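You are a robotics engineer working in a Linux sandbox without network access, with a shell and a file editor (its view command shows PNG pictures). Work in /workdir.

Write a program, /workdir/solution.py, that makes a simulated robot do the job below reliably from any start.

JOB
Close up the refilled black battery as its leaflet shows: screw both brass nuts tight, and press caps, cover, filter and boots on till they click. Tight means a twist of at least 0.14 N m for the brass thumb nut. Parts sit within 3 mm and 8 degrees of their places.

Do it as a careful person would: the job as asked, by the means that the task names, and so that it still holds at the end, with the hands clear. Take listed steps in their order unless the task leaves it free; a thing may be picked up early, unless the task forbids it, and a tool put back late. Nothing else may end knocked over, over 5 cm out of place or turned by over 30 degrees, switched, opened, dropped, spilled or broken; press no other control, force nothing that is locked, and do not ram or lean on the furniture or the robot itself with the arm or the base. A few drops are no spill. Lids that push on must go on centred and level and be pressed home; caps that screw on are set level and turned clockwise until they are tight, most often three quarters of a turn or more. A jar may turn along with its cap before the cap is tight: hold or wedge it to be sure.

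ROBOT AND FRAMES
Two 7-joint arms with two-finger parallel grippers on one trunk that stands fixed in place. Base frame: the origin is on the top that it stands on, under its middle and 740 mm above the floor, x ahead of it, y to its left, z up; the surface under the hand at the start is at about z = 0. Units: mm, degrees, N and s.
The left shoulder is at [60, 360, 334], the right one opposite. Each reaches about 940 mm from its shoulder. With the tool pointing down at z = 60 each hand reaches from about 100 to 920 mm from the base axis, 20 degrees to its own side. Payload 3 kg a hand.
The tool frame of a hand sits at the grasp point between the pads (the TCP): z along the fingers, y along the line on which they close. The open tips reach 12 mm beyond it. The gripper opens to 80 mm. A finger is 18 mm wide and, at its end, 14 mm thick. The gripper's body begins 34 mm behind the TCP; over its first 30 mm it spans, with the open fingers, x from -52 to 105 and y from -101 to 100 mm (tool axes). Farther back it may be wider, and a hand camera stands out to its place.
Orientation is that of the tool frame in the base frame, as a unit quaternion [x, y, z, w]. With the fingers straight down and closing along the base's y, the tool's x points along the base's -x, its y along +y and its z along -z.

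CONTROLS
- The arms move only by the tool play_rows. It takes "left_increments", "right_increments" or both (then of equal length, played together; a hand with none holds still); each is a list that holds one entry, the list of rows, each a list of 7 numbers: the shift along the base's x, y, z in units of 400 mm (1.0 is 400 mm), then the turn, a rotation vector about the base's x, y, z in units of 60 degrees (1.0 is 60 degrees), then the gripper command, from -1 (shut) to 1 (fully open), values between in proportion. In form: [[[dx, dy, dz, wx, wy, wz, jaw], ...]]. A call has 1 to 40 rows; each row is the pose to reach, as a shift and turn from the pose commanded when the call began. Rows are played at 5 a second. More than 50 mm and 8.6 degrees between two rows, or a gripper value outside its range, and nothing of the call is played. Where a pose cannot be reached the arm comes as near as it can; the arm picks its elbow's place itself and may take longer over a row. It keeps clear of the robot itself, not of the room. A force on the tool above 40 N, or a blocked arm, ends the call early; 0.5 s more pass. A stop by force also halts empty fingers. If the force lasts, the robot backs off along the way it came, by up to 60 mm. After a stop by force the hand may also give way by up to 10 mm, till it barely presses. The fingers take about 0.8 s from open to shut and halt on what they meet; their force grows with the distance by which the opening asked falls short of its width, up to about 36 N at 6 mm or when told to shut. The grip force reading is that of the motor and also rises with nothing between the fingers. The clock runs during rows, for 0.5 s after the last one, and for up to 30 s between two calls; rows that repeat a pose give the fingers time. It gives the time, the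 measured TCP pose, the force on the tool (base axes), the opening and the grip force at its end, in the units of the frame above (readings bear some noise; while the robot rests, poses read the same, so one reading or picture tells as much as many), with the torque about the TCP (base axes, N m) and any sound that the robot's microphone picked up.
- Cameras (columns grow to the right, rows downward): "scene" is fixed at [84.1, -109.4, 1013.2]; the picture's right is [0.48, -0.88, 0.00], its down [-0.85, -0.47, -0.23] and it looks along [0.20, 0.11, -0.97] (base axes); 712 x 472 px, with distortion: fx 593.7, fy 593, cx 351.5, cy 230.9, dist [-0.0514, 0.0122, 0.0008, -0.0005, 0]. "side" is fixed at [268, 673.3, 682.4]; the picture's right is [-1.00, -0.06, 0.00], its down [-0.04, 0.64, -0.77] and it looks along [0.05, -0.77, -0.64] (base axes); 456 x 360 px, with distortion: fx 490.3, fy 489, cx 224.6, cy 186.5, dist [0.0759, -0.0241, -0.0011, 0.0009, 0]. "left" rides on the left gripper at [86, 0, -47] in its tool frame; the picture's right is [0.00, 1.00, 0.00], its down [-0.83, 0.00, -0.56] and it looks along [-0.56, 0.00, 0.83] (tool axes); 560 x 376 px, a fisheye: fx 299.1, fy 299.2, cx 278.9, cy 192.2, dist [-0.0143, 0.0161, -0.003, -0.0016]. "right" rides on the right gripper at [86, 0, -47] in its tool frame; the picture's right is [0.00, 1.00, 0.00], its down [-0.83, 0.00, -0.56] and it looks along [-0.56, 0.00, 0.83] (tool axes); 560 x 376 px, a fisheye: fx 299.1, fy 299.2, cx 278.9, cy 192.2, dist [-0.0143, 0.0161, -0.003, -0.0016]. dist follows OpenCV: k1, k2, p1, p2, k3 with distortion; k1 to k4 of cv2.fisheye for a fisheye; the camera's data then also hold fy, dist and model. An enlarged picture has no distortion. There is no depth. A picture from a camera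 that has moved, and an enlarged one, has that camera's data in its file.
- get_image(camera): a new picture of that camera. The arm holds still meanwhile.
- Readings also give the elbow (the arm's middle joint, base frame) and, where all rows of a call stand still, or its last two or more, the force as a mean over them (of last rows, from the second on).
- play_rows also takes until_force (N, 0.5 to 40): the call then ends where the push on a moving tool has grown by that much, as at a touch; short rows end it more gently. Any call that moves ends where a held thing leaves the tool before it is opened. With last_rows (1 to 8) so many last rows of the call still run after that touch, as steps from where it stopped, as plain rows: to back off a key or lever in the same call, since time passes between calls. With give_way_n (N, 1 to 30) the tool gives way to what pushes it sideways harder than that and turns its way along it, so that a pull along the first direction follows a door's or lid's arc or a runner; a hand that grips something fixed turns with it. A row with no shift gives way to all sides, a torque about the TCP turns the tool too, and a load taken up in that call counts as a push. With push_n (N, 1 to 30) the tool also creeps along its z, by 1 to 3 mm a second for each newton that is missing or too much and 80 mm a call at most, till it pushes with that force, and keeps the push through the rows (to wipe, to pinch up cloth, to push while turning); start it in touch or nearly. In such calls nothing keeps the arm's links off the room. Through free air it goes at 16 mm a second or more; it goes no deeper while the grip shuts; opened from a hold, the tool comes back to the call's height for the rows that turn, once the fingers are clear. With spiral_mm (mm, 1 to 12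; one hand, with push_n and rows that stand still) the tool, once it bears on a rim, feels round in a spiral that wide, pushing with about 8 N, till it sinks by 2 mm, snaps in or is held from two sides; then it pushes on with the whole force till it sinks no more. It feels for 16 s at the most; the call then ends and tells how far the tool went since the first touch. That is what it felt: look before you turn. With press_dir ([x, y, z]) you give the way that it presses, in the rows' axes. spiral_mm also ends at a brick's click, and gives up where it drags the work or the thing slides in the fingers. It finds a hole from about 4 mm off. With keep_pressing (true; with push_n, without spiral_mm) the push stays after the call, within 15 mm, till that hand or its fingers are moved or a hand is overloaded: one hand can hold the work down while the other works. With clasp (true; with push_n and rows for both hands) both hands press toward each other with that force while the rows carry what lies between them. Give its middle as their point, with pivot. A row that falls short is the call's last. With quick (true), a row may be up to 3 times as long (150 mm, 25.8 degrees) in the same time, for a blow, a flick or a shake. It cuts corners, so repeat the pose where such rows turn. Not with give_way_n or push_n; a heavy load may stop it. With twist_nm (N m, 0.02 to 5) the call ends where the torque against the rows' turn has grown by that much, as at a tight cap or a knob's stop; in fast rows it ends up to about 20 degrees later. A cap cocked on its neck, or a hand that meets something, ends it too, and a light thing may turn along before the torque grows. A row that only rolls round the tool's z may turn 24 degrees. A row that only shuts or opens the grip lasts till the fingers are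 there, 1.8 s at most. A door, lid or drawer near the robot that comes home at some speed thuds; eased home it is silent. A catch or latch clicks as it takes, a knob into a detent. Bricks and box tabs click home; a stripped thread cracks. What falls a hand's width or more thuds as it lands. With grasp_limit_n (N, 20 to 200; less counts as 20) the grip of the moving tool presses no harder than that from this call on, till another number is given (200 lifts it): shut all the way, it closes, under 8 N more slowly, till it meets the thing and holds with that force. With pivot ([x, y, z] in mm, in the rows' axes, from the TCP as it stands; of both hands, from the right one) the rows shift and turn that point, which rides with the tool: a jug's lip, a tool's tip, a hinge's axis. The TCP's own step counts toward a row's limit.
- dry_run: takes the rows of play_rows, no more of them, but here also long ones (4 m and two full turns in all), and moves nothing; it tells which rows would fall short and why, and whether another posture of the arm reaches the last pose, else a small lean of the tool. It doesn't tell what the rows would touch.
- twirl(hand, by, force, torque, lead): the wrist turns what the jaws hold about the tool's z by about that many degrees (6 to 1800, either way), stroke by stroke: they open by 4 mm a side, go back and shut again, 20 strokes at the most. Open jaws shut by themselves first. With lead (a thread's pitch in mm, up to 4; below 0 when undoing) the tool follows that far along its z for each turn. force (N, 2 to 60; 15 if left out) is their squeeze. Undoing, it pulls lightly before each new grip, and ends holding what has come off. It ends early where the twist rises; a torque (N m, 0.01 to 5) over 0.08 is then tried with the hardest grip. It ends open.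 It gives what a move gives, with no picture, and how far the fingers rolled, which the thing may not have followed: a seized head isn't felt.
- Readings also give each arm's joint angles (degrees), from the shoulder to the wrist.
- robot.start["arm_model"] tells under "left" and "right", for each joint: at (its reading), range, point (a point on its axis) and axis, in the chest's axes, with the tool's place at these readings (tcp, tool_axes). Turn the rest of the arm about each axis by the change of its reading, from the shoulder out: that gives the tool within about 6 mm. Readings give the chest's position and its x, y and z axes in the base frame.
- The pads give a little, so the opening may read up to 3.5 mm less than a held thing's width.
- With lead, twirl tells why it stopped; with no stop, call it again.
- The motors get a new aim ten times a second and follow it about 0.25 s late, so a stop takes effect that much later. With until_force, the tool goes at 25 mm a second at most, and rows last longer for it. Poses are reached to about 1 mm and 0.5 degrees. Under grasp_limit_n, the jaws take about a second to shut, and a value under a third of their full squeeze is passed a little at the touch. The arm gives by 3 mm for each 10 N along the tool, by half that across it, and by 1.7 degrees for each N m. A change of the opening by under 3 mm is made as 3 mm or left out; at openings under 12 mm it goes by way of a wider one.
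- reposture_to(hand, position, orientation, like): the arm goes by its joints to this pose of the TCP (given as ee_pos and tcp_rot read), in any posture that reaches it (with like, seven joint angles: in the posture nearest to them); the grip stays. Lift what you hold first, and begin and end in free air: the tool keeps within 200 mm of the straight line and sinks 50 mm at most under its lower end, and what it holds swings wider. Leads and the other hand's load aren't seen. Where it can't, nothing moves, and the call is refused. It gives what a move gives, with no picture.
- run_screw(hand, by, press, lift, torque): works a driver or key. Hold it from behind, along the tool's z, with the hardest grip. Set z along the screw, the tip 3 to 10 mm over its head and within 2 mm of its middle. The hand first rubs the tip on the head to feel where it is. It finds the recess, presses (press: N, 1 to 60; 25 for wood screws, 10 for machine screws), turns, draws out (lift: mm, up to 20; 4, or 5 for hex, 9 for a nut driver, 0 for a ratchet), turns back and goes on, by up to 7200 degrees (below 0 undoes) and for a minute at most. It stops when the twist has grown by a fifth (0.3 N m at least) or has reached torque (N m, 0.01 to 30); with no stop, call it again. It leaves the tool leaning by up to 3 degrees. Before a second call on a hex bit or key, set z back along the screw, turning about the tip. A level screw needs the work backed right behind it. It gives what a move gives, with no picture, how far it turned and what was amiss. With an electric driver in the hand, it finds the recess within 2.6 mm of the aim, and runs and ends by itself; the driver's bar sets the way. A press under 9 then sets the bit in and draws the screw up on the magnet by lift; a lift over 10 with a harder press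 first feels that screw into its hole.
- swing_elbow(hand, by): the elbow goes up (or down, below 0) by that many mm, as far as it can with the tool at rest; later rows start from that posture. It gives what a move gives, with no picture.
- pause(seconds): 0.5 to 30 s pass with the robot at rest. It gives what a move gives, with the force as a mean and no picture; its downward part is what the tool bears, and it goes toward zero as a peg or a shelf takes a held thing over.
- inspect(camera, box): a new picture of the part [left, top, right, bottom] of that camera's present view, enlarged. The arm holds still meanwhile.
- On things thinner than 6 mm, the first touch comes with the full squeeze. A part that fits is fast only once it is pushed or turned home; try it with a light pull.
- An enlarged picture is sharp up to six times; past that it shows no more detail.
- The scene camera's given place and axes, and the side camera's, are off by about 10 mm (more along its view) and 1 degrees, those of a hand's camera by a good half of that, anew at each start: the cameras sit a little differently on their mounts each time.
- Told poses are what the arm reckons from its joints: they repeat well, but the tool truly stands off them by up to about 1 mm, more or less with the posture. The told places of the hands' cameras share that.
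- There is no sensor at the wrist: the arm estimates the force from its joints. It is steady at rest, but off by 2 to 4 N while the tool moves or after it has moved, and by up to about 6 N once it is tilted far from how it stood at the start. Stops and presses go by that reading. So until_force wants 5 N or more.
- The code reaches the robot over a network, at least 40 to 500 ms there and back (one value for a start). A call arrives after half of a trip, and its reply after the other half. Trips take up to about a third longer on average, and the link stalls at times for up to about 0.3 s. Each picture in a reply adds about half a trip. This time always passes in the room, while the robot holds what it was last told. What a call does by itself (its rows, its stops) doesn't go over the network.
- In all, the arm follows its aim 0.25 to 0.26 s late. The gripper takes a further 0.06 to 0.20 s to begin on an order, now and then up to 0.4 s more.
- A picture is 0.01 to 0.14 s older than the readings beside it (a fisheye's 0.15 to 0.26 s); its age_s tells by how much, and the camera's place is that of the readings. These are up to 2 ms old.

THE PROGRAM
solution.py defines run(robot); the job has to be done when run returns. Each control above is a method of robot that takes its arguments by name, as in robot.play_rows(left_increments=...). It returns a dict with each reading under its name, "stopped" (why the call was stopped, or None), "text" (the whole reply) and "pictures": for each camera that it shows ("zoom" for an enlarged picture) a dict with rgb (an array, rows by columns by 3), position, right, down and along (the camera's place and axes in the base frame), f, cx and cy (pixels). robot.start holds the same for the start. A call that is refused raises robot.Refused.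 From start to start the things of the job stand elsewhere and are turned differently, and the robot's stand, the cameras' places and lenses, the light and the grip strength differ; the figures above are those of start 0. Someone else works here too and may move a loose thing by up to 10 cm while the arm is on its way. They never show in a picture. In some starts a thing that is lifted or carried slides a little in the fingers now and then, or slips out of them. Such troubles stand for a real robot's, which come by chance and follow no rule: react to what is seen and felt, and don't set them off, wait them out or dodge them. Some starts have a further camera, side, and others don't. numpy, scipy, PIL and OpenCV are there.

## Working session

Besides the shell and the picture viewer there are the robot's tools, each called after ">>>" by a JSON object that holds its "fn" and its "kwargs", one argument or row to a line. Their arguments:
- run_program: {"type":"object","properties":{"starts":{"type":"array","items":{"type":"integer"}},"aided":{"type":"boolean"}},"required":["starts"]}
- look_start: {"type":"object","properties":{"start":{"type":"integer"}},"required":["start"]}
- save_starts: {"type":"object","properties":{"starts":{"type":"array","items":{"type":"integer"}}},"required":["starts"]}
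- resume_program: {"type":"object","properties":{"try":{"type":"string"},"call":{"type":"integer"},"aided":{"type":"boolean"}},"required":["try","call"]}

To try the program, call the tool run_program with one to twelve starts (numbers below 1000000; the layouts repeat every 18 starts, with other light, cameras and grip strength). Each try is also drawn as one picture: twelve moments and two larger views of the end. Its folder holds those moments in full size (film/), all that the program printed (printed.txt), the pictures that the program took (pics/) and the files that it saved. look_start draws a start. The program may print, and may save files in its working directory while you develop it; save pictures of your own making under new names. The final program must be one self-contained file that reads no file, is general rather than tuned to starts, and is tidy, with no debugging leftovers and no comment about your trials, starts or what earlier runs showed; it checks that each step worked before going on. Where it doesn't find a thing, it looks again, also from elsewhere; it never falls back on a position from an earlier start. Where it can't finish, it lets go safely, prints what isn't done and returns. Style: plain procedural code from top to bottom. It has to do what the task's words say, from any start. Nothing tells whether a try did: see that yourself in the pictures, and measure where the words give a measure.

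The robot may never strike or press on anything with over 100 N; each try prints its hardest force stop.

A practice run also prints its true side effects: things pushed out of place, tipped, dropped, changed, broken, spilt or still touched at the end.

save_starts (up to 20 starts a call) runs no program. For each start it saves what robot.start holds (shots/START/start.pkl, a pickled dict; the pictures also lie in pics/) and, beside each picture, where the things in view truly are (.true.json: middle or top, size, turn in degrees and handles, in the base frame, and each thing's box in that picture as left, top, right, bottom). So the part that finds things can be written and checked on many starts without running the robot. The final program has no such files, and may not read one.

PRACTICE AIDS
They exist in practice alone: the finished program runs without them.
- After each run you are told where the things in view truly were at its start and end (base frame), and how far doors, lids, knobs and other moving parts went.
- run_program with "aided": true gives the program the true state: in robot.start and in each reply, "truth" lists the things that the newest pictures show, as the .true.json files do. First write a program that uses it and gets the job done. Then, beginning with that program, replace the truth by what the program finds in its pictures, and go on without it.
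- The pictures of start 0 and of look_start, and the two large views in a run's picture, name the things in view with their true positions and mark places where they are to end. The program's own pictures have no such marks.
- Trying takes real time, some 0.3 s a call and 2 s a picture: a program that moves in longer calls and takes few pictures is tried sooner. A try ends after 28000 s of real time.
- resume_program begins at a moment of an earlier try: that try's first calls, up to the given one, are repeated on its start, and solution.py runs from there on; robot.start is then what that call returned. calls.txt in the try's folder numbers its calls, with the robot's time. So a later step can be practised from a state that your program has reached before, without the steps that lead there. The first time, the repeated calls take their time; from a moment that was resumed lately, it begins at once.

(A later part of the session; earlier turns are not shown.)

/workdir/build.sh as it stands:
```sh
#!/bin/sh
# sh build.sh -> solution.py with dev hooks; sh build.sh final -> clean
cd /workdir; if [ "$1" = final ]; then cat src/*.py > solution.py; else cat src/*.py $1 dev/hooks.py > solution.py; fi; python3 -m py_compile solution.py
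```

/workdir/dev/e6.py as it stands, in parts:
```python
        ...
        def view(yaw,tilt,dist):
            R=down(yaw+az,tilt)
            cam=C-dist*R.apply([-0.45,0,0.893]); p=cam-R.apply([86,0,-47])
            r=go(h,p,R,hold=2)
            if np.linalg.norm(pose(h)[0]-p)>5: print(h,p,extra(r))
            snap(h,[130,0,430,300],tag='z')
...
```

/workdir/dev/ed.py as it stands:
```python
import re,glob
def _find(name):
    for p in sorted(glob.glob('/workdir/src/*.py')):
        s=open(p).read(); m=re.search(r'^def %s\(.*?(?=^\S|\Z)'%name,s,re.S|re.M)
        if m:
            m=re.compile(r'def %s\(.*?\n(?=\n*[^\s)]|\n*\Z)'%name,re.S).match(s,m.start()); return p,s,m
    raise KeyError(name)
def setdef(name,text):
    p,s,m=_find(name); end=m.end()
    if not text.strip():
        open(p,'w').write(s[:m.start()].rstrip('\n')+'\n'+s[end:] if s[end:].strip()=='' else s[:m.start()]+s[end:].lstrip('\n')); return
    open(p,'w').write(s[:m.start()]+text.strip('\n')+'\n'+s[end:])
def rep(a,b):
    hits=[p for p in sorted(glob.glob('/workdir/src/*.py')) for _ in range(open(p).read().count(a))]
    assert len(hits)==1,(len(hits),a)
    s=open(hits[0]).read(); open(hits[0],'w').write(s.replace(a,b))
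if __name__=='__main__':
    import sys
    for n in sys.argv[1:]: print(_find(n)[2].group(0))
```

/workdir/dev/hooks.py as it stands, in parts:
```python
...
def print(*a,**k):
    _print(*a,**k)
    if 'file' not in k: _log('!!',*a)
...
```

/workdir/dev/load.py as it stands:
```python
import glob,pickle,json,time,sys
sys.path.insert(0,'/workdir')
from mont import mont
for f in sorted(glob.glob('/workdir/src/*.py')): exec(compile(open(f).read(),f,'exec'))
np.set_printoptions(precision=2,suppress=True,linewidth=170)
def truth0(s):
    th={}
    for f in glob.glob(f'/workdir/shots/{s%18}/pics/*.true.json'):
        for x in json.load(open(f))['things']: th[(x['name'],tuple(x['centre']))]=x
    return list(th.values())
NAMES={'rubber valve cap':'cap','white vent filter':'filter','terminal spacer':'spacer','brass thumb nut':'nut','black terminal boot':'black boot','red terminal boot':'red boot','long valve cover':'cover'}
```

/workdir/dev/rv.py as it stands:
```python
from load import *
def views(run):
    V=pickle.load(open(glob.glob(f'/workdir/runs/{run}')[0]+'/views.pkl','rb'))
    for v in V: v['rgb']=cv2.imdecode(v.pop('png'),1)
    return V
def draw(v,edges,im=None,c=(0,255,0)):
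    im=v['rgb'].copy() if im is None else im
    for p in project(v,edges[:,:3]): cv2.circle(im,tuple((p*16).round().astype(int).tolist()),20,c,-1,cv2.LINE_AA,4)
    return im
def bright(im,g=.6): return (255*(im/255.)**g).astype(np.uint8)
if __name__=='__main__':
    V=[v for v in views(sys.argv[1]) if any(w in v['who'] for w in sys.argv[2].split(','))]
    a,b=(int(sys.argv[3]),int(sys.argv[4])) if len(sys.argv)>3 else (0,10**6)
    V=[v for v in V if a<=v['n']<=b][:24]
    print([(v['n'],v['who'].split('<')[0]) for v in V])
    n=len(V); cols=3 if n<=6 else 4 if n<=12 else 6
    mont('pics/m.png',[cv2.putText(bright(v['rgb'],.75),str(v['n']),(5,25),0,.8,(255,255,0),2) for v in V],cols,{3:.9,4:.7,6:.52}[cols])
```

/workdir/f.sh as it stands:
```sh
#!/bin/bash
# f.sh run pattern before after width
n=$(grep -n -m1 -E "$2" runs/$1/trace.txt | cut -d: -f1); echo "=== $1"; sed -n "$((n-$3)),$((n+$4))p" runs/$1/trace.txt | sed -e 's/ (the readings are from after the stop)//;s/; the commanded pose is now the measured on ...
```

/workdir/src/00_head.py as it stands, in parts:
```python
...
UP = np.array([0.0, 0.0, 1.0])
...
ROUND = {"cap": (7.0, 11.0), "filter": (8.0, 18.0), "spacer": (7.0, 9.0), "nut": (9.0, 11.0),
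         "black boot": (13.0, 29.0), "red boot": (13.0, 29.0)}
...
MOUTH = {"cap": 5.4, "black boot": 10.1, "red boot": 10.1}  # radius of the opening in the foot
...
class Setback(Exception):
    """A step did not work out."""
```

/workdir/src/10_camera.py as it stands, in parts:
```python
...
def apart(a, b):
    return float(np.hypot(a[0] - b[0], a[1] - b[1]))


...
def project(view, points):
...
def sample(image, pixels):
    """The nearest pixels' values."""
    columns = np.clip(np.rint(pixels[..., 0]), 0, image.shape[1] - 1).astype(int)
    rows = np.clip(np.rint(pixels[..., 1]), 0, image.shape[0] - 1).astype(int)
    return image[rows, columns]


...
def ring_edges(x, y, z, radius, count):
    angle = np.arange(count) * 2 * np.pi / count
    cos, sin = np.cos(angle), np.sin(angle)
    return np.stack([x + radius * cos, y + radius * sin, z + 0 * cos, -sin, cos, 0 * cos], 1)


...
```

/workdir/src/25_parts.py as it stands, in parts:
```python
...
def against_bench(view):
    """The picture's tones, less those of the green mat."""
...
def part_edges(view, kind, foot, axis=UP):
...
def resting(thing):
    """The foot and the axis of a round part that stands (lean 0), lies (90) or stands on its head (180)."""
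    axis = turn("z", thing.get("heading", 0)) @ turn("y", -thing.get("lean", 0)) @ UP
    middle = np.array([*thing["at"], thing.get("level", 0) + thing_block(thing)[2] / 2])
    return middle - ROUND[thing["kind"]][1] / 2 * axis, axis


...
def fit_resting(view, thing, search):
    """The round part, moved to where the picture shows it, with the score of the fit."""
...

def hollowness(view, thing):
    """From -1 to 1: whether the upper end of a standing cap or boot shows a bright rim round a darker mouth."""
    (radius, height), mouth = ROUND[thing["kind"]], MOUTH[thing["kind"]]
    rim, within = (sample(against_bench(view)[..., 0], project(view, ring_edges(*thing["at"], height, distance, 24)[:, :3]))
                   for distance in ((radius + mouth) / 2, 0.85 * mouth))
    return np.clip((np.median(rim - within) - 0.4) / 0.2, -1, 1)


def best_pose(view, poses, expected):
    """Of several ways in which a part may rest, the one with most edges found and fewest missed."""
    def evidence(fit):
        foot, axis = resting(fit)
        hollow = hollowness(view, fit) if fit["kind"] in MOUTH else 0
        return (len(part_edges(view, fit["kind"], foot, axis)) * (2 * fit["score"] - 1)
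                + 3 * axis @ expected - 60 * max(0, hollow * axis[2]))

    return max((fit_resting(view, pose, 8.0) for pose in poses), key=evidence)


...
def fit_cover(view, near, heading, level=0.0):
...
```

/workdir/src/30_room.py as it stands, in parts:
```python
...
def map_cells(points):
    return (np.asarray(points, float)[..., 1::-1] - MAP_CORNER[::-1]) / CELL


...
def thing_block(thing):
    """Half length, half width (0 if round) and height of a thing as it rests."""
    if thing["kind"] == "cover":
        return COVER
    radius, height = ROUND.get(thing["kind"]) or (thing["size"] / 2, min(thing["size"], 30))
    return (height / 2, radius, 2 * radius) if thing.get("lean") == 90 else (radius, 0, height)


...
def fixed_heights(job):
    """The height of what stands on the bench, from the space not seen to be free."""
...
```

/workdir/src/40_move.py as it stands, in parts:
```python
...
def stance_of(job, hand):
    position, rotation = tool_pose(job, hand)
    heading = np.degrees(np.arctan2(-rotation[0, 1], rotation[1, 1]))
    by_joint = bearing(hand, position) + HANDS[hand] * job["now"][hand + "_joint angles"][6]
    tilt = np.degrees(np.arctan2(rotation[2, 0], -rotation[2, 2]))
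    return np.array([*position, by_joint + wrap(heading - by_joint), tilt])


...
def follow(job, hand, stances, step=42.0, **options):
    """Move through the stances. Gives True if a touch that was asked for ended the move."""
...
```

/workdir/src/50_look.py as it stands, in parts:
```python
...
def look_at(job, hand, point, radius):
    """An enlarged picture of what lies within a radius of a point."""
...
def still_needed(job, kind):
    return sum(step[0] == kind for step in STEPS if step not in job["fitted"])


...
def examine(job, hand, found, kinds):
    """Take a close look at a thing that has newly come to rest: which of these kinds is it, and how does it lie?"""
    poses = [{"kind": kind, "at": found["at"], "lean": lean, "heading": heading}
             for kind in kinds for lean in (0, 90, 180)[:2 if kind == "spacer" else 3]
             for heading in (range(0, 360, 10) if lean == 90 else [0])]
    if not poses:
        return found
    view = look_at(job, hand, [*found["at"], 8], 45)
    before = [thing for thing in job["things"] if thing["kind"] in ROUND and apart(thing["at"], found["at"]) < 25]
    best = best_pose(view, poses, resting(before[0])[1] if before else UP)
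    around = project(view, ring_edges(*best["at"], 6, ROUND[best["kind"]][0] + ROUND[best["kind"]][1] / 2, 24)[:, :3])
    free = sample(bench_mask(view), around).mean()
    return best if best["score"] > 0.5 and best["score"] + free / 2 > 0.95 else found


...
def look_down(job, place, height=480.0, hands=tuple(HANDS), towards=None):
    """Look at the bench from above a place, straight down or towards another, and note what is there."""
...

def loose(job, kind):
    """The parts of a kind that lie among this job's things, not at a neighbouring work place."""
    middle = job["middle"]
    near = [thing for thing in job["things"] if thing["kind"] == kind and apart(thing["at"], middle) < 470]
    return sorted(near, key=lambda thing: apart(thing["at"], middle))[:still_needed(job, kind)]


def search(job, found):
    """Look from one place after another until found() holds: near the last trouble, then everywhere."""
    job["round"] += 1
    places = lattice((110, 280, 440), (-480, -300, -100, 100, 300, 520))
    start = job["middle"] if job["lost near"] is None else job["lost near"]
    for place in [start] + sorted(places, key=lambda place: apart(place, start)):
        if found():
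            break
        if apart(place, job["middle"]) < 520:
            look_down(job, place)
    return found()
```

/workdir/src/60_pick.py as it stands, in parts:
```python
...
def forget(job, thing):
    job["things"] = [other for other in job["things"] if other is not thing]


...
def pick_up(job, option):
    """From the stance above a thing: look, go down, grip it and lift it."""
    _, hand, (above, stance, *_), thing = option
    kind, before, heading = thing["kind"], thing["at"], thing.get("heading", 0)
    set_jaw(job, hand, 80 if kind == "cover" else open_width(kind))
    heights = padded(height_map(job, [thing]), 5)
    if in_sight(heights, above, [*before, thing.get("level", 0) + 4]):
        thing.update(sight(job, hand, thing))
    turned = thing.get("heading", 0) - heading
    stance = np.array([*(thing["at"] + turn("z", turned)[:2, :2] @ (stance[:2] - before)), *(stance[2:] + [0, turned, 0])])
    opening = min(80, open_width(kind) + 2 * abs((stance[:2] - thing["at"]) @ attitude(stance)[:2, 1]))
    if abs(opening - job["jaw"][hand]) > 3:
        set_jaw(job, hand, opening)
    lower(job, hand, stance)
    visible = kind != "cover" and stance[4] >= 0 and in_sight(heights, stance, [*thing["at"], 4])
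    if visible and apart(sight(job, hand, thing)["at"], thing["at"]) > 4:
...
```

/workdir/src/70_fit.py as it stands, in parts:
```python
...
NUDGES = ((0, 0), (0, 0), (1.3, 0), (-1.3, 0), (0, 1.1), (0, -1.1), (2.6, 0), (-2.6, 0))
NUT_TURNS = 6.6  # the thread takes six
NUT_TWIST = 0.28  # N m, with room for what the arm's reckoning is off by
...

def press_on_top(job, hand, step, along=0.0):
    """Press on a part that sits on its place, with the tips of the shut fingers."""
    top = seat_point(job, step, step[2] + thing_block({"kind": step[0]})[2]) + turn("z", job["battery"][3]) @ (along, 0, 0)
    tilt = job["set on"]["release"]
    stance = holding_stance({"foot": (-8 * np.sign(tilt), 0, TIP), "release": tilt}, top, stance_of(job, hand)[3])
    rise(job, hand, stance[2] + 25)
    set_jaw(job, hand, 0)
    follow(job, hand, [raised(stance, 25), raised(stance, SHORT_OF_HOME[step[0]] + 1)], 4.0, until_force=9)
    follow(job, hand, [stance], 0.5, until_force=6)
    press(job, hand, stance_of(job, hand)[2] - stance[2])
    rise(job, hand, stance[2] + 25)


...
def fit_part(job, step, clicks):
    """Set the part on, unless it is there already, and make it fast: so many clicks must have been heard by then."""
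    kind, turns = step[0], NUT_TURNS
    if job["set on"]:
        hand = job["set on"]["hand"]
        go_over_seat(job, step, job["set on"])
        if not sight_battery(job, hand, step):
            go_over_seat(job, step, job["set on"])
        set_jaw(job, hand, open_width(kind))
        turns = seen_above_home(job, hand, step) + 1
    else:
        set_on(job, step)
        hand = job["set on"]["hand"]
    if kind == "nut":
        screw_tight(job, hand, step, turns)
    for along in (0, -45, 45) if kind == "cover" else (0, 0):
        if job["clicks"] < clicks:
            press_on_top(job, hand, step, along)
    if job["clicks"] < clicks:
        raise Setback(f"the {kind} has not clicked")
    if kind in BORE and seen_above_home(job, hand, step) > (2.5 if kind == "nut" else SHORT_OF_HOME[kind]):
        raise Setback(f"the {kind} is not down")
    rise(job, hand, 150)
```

View /workdir/pics/m.png

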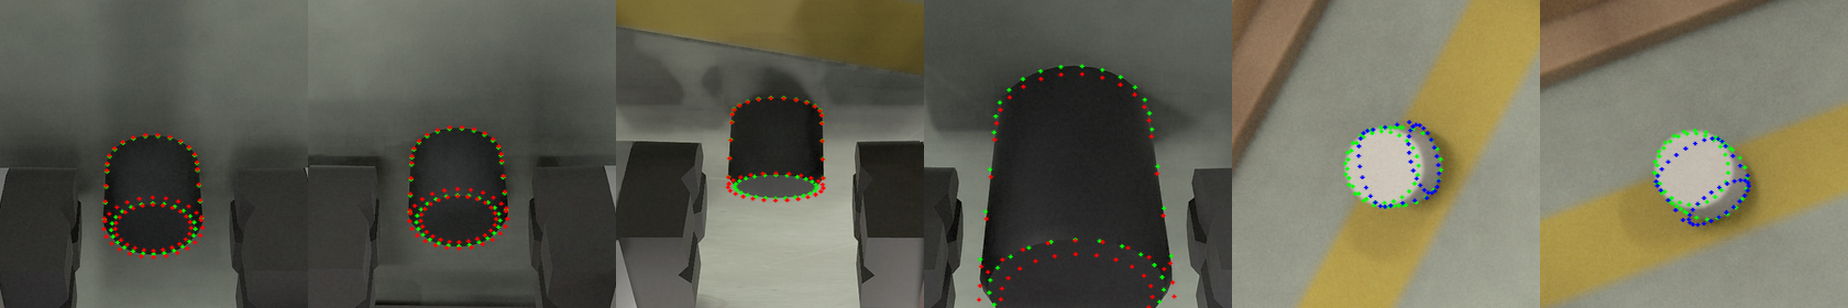

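```bash
cd /workdir/dev; python3 - <<'E'
from ed import *
setdef('hollowness','''
def hollowness(view, thing):
    """From -1 to 1: whether a standing cap or boot, seen from above, shows a bright rim round a darker mouth."""
    if thing["kind"] not in MOUTH or apart(thing["at"], view["eye"]) > 0.7 * view["eye"][2]:
        return 0.0
    (radius, height), mouth = ROUND[thing["kind"]], MOUTH[thing["kind"]]
    rim, within = (sample(against_bench(view)[..., 0], project(view, ring_edges(*thing["at"], height, distance, 24)[:, :3]))
                   for distance in ((radius + mouth) / 2, 0.85 * mouth))
    return np.clip((np.median(rim - within) - 0.4) / 0.2, -1, 1)


def all_poses(kind, at, heading=0.0):
    """The ways in which a round part can rest. Only a spacer has two like ends."""
    standing, lying = ((0,), range(-90, 90, 10)) if kind == "spacer" else ((0, 180), range(-180, 180, 10))
    return [{"kind": kind, "at": at, "lean": lean, "heading": heading + turned}
            for lean, turned in [(lean, 0) for lean in standing] + [(90, turned) for turned in lying]]
''')
setdef('best_pose','''
def best_pose(view, poses, expected):
    """Of several ways in which a part may rest, the one with most edges found and fewest missed."""
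    def evidence(fit):
        foot, axis = resting(fit)
        return (len(part_edges(view, fit["kind"], foot, axis)) * (2 * fit["score"] - 1)
                + 5 * axis @ expected - 50 * max(0, hollowness(view, fit) * axis[2]))

    return max((fit_resting(view, pose, 8.0) for pose in poses), key=evidence)
''')
rep('''    poses = [{"kind": kind, "at": found["at"], "lean": lean, "heading": heading}
             for kind in kinds for lean in (0, 90, 180)[:2 if kind == "spacer" else 3]
             for heading in (range(0, 360, 10) if lean == 90 else [0])]
''','''    poses = [pose for kind in kinds for pose in all_poses(kind, found["at"])]
''')
setdef('sight','''
def sight(job, hand, thing, disturbed=False):
    """A thing's place, measured afresh from close by. One that has been disturbed may rest otherwise than it seemed."""
    kind, middle = thing["kind"], [*thing["at"], thing_block(thing)[2] / 2]
    if kind == "cover":
        seen = fit_cover(look_at(job, hand, middle, 110), thing["at"], thing["heading"])
    else:
        poses = all_poses(kind, thing["at"], thing["heading"]) if disturbed else [thing]
        seen = best_pose(look_at(job, hand, middle, 42), poses, resting(thing)[1])
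    if seen["score"] < 0.5:
        forget(job, thing)
        job["lost near"] = thing["at"]
        raise Setback(f"the {kind} is no longer where it was seen")
    if kind != "cover" and resting(seen)[1] @ resting(thing)[1] < 0.8:
        thing.update(seen)
        raise Setback(f"the {kind} rests otherwise than it seemed from afar")
    return seen
''')
rep('''thing.update(sight(job, hand, thing))''','''thing.update(sight(job, hand, thing, "lean" in thing))''')
E
grep -n '"level"' ../src/*.py | cut -c1-150
cat > t11.py <<'E'
from rv import *
import collections
from multiprocessing import Pool
D=pickle.load(open('/tmp/ends.pkl','rb'))
D=[d for i,d in enumerate(D) if d[1]['tool'][0][2]>50 and (d[3][1] or i%3==0 or '024_start26' in d[0])]
def f(d):
    r,v,T,key=d; v['rgb']=cv2.imdecode(v['png'],1); k=key[0]; at=np.array(T['centre'][:2])+1.5
    b=best_pose(v,all_poses(k,at),UP)
    return key,b['lean'],round(b['score'],2),r,v['n']
R=collections.defaultdict(list)
for x in Pool(2).map(f,D):
    if x: R[x[0]].append(x[1:])
for k in sorted(R): print(k,len(R[k]),min(x[1] for x in R[k]),[x for x in R[k] if x[0]!=k[1]])
E
time python3 t11.py
```

```text
../src/25_parts.py:74:    middle = np.array([*thing["at"], thing.get("level", 0) + thing_block(thing)[2] / 2])
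../src/60_pick.py:36:    return np.array([x, y, max(z + thing.get("level", 0), lowest_level(tilt)), wrist_heading(hand, at, heading), tilt])
../src/60_pick.py:139:    if in_sight(heights, above, [*before, thing.get("level", 0) + 4]):
('black boot', 0, 'examine') 4 0.84 []
('black boot', 0, 'sight') 5 0.86 []
('black boot', 90, 'examine') 2 0.91 []
('black boot', 90, 'sight') 2 0.79 []
('black boot', 180, 'examine') 1 1.0 []
('black boot', 180, 'sight') 1 0.81 []
('cap', 0, 'examine') 19 0.73 []
('cap', 0, 'sight') 26 0.73 []
('cap', 90, 'examine') 11 0.8 []
('cap', 90, 'sight') 7 0.68 []
('cap', 180, 'examine') 3 0.9 []
('cap', 180, 'sight') 8 0.84 []
('filter', 0, 'examine') 3 0.5 [(90, np.float64(0.59), '024_start31', 364)]
('filter', 0, 'sight') 11 0.41 []
('nut', 0, 'examine') 7 0.64 []
('nut', 0, 'sight') 14 0.82 []
('red boot', 0, 'examine') 2 0.59 []
('red boot', 0, 'sight') 4 0.86 []
('red boot', 90, 'examine') 1 0.89 []
('red boot', 90, 'sight') 1 0.82 []
('red boot', 180, 'examine') 1 0.93 []
('red boot', 180, 'sight') 1 0.88 []
('spacer', 0, 'examine') 4 0.85 []
('spacer', 0, 'sight') 15 0.68 []
('spacer', 90, 'examine') 1 0.61 []
('spacer', 90, 'sight') 1 0.93 []
real	3m25.334s
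user	6m21.131s
sys	0m19.996s
```

```bash
cd /workdir/dev; python3 - <<'E'
from ed import *
setdef('loose','''
def loose(job, kind):
    """The parts of a kind that lie among this job's things, or have rolled to where the bench was bare before."""
    middle = job["middle"]
    ours = [thing for thing in job["things"] if thing["kind"] == kind
            and (apart(thing["at"], middle) < 470 or ("lean" in thing and not sample(fixed_heights(job), map_cells(thing["at"]))))]
    return sorted(ours, key=lambda thing: apart(thing["at"], middle))[:still_needed(job, kind)]
''')
rep('''        if apart(place, job["middle"]) < 520:
            look_down(job, place)
''','''        look_down(job, place)
''')
E
cd ..; grep -h "sight filter" runs/02[14]*/trace.txt | awk '{print $NF}' | sort | tr '\n' ' '; echo; ./f.sh 024_start20 "fell short" 4 4 190;  ./f.sh 024_start21 "fell short" 3 3 190; ./f.sh 024_start44 "fell short" 3 3 190; ./f.sh 024_start21 "met something" 5 1 190; ./f.sh 024_start44 "has not clicked" 22 1 130
```

```text
0.52 0.55 0.57 0.62 0.64 0.64 0.66 0.68 0.7 0.71 0.71 0.71 0.73 0.73 0.73 0.75 0.75 0.75 0.75 0.75 0.77 0.8 0.8 0.8 0.8 0.82 0.82 0.82 0.84 0.86 0.89 0.89 
=== 024_start20
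  chose (4.2,'left',[187.0,-295.0,24.0,-120.0,-18.0],[26,56,55,106,-54,34,-13])
289 503.4 pick_up<move_part  l [187.0,-295.1,93.5] F [-0.5,0.3,0.4] w 25.4 0.1  
  sight filter [ 186.  -298.2] 0.8
291 506.7 lower<pick_up  l [186.8,-295.3,79.5] F [0.2,-0.2,0.5] w 25.4 0.0  left hand out of reach,approached as far as the arm can: (row 4: meet the robot's body; short by 5.0 mm and 0.0 de
!! filter: the arm fell short of its aim
293 508.7 recover  l [187.1,-295.4,170.4] F [0.4,-0.3,-0.8] w 25.4 0.2  
  chose None
295 512.9 move_part  l [186.5,-297.1,94.2] F [1.1,1.2,0.4] w 25.4 0.0  
  chose (5.4,'left',[187.0,-297.0,24.0,-120.0,-26.0],[11,83,74,106,-85,47,-5])
=== 024_start21
241 385.1 pick_up<move_part  l [62.0,-212.5,86.1] F [-1.0,-2.0,2.0] w 22.9 0.1  
  sight cap [  59.8 -214.7] 0.91
243 387.9 lower<pick_up  l [61.0,-214.0,51.2] F [-0.8,-1.0,3.0] w 22.9 0.1  left hand out of reach,approached as far as the arm can: (row 9: meet the robot's body; short by 7.0 mm and 0.0 de
!! cap: the arm fell short of its aim
245 389.7 recover  l [61.7,-213.8,170.0] F [-0.2,-0.4,-0.3] w 22.9 0.2  
  chose None
246   dry l (row 9: meet the robot's body; short by 14.0 mm and 0.0 degrees; NOPOSTURE; it does with the tool turned 
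=== 024_start44
368 559.4 pick_up<move_part  l [167.4,443.4,87.5] F [0.9,0.3,0.8] w 23.0 0.1  
  sight cap [166.2 442. ] 0.96
370 562.0 lower<pick_up  l [168.4,443.2,50.9] F [1.6,-0.3,0.5] w 23.0 0.1  left hand out of reach,approached as far as the arm can: (row 9: meet the robot's body; short by 6.0 mm and 0.0 deg
!! cap: the arm fell short of its aim
372 563.7 recover  l [168.2,444.2,170.4] F [1.9,-1.0,-1.3] w 23.0 0.0  
374 566.4 look_down<look_again  l [294.2,486.8,333.4] F [0.4,-0.9,-1.6] w 23.0 0.0  
  chose (0.2,'left',[295.0,486.0,333.0,18.0,34.0],[-103,-69,61,142,27,110,-57])
=== 024_start21
  chose (1.2,'right',[237.0,162.0,18.0,85.0,0.0],[42,27,28,126,-24,32,3])
304 493.7 pick_up  r [236.7,161.7,88.2] F [-1.0,1.8,1.6] w 79.5 0.1  
  sight cover [237.5 160.2] 0.7
306 497.7 lower<pick_up  r [237.5,160.3,27.3] F [-1.5,1.9,0.5] w 53.4 0.1  
307 499.2 lower<pick_up  r [237.3,161.0,26.3] F [-2.9,2.6,2.6] w 53.4 0.1  stopped in row 4: TOUCH
!! cover: the hand met something on its way down
309 501.2 recover  r [237.1,161.0,170.1] F [-1.9,0.8,2.8] w 53.4 0.0  
=== 024_start44
  battery [ 56.73 160.09  -0.07 238.66] 0.88 200
293 448.6 bring_in  r [22.3,140.9,158.2] F [-2.6,1.3,2.9] w 12.7 2.7  
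294 451.2 bring_in  r [22.8,140.8,120.3] F [-1.1,0.9,1.0] w 12.7 2.5  
   measure_hold<bring_in [-0.2  0.1 -0.4] 0.95
   measure_hold<bring_in [-0.2  0.1 -0.4] 0.95
   measure_hold<bring_in [-0.2  0.  -0.4] 0.95
296 453.5 bring_in  r [23.0,140.9,105.5] F [-3.2,0.9,1.2] w 12.7 3.1  
297 455.6 bring_in  r [22.5,140.8,99.1] F [-2.3,-1.2,1.5] w 13.9 7.1  
298 456.8 bring_in  r [22.6,140.8,99.2] F [0.2,-0.6,1.0] w 13.9 7.3  
299 458.0 let_go  r [22.6,140.8,99.2] F [0.2,-0.6,1.0] w 22.8 0.0  
301 459.3 press_on_top  r [23.0,140.5,129.8] F [-3.2,0.2,2.7] w 22.8 0.1  
302 460.5 press_on_top  r [23.0,140.5,129.7] F [-3.2,0.2,2.7] w 0.0 28.0  
303 462.9 press_on_top  r [20.8,136.6,110.5] F [-1.3,0.5,0.9] w 0.0 27.7  
304 466.1 press_on_top  r [20.9,137.6,106.9] F [-0.9,0.4,1.7] w 0.0 28.8  stopped in row 13: TOUCH
305 470.2 press<press_on_top  r [21.2,138.6,106.7] F [-0.9,-0.9,5.8] w 0.0 27.4  stopped in row 18: TOUCH
307 471.5 press_on_top  r [21.6,137.3,128.6] F [-1.8,1.2,1.2] w 0.0 28.3  
309 472.8 press_on_top  r [21.5,137.3,128.5] F [-1.5,0.7,2.5] w 0.0 27.8  
310 473.7 press_on_top  r [21.5,137.3,128.6] F [-1.5,0.8,2.5] w 0.0 28.0  
311 475.9 press_on_top  r [20.5,136.6,110.9] F [-2.5,0.2,1.4] w 0.0 28.0  
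312 479.2 press_on_top  r [21.3,137.4,106.8] F [-2.3,1.4,2.6] w 0.0 28.1  stopped in row 13: TOUCH
313 483.4 press<press_on_top  r [21.7,138.3,106.7] F [-2.0,1.5,6.3] w 0.0 28.5  stopped in row 18: TOUCH
315 484.6 press_on_top  r [22.2,137.2,128.8] F [-1.9,-0.5,-1.4] w 0.0 27.9  
!! cap: the cap has not clicked
317 485.9 recover  r [22.6,136.3,169.0] F [-0.9,-0.2,0.4] w 0.0 28.2  
```

```bash
cd /workdir; ./f.sh 024_start44 "has not clicked" -2 22 130; grep -h -B1 -A0 "snap" runs/024_start{44,26}/trace.txt | grep -v '^--' | sed -e 's/, /,/g;s/Tz [-0-9.]* //;s/stopped in//;s/(right hand)//' | cut -c1-110 | head -24; cd dev; python3 - <<'E'
from rv import *
V=[v for v in views('024_start21') if 300<v['n']<320 and v['who'].startswith('sight<')]
ims=[]
for v in V:
    T=[t for t in v['truth'] if 'cover' in t['name']][0]; c=[t for t in v['things'] if t['kind']=='cover'][0]
    f=fit_cover(v,c['at'],c['heading']); print(v['n'],T['centre'],T['yaw'],c,f)
E
```

```text
=== 024_start44
85 109.7 press_on_top  r [71.8,223.3,106.9] F [0.2,-0.5,3.6] w 0.0 27.7   row 12 : TOUCH
86 114.2 press<press_on_top  r [71.8,223.7,105.4] F [1.3,-6.5,26.1] w 0.0 27.7  heard: snap
114 154.3 press_on_top  r [57.4,199.9,104.7] F [-1.2,-0.9,1.9] w 0.0 27.7   row 10 : TOUCH
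115 158.7 press<press_on_top  r [57.3,200.3,103.3] F [-1.9,-10.3,26.3] w 0.0 28.1  heard: snap
162 225.0 press_on_top  r [45.9,179.5,104.9] F [-2.0,-0.1,1.2] w 0.0 28.3   row 10 : TOUCH
163 229.2 press<press_on_top  r [45.7,180.1,103.4] F [-1.8,0.5,4.6] w 0.0 28.0  heard: snap |  row 18 : TOUCH
220 322.9 press_on_top  r [33.8,159.0,104.6] F [-1.5,-1.1,1.6] w 0.0 27.7   row 10 : TOUCH
221 326.9 press<press_on_top  r [33.3,159.2,103.3] F [-2.2,0.7,4.7] w 0.0 27.5  heard: snap |  row 17 : TOUCH
325 497.6 press_on_top  r [20.8,136.3,106.9] F [-2.1,0.3,0.8] w 0.0 28.0   row 8 : TOUCH
326 501.8 press<press_on_top  r [20.8,136.7,105.9] F [-1.8,1.7,-0.3] w 0.0 28.1  heard: snap |  row 18 : TOUCH
463 710.0 press_on_top  r [8.2,116.8,106.9] F [-2.4,-0.7,1.2] w 0.0 27.9   row 12 : TOUCH
464 714.1 press<press_on_top  r [8.7,117.4,105.6] F [-0.2,0.1,4.7] w 0.0 28.0  heard: snap |  row 18 : TOUCH
487 752.0 set_on  r [39.1,169.4,98.5] F [0.6,0.2,8.9] w 43.4 22.4  
488 756.2 press<set_on  r [39.7,169.4,94.3] F [2.0,-7.6,24.6] w 43.7 20.4  heard: snap
566 851.5 press_on_top  r [83.5,143.1,120.9] F [-3.5,-1.2,2.5] w 0.0 28.4   row 8 : TOUCH
567 856.3 press<press_on_top  r [83.5,143.0,116.6] F [-2.0,-3.0,4.4] w 0.0 27.9  heard: snap |  row 21 : TOUCH
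944 1529.0 set_on  r [52.6,92.3,119.4] F [-1.7,1.1,2.2] w 24.7 34.6  
945 1533.0 press<set_on  r [52.6,92.3,117.4] F [-2.3,-0.5,0.8] w 24.7 34.5  heard: snap |  row 17 : TOUCH
968 1571.7 set_on  r [113.8,196.6,117.7] F [-0.2,-1.0,9.3] w 24.7 34.7  
969 1574.9 press<set_on  r [113.8,196.2,116.4] F [-3.1,-3.3,2.7] w 24.7 35.0  heard: snap |  row 13 : TOUCH
85 110.1 press_on_top  r [69.9,223.3,106.6] F [-0.5,0.3,5.1] w 0.0 21.4  
86 114.3 press<press_on_top  r [69.5,222.9,105.5] F [-1.9,-1.5,1.8] w 0.0 20.8  heard: snap |  row 18 : TOUCH
114 155.1 press_on_top  r [56.2,199.6,104.6] F [0.1,0.2,0.9] w 0.0 21.7   row 10 : TOUCH
115 159.7 press<press_on_top  r [55.9,199.4,103.0] F [0.0,-10.9,24.1] w 0.0 21.9  heard: snap
305 [237.0, 161.0, 7.0] -96.0 {'kind': 'cover', 'at': array([237.49, 161.96]), 'heading': np.float64(84.73150762079784), 'score': np.float64(0.7220261507022231), 'round': 12} {'kind': 'cover', 'at': array([237.55, 160.16]), 'heading': np.float64(84.2512556486662), 'score': np.float64(0.7)}
318 [292.0, 114.0, 7.0] -95.0 {'kind': 'cover', 'at': array([293.07, 113.5 ]), 'heading': np.float64(84.99951780927307), 'score': np.float64(0.7922685430513658), 'round': 15} {'kind': 'cover', 'at': array([292.41, 113.37]), 'heading': np.float64(84.69925411221604), 'score': np.float64(0.7571428571428571)}./f.sh: line 3: n--2: arithmetic syntax error in expression (error token is "2")
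```

```bash
cd /workdir/dev; python3 - <<'E'
from ed import *
setdef('press','''
def press(job, hand, travel, force=PRESSES[0]):
    """From a touch, push down slowly with up to this force, on a part that has this far to go."""
    here = stance_of(job, hand)
    follow(job, hand, [np.r_[job["aim"][hand][:2], here[2] - travel - force / 3, here[3:]]], 0.7,
           until_force=force - np.clip(job["now"][hand + "_ft_force"][2], 1, 20))
''')
rep('''def press_on_top(job, hand, step, along=0.0):''','''def press_on_top(job, hand, step, along, force):''')
rep('''    press(job, hand, stance_of(job, hand)[2] - stance[2])''','''    press(job, hand, stance_of(job, hand)[2] - stance[2], force)''')
rep('''    for along in (0, -45, 45) if kind == "cover" else (0, 0):
        if job["clicks"] < clicks:
            press_on_top(job, hand, step, along)''','''    for force, along in itertools.product(PRESSES, (0, -45, 45) if kind == "cover" else [0]):
        if job["clicks"] < clicks:
            press_on_top(job, hand, step, along, force)''')
rep('''NUT_TURNS = 6.6''','''PRESSES = (30, 34)  # N, at first and if that gives no click
NUT_TURNS = 6.6''')
rep('''    if seen["score"] < 0.5:
        forget''','''    if seen["score"] < 0.4:
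        forget''')
E
cd ..; sh build.sh
```

```text
(no output)
```

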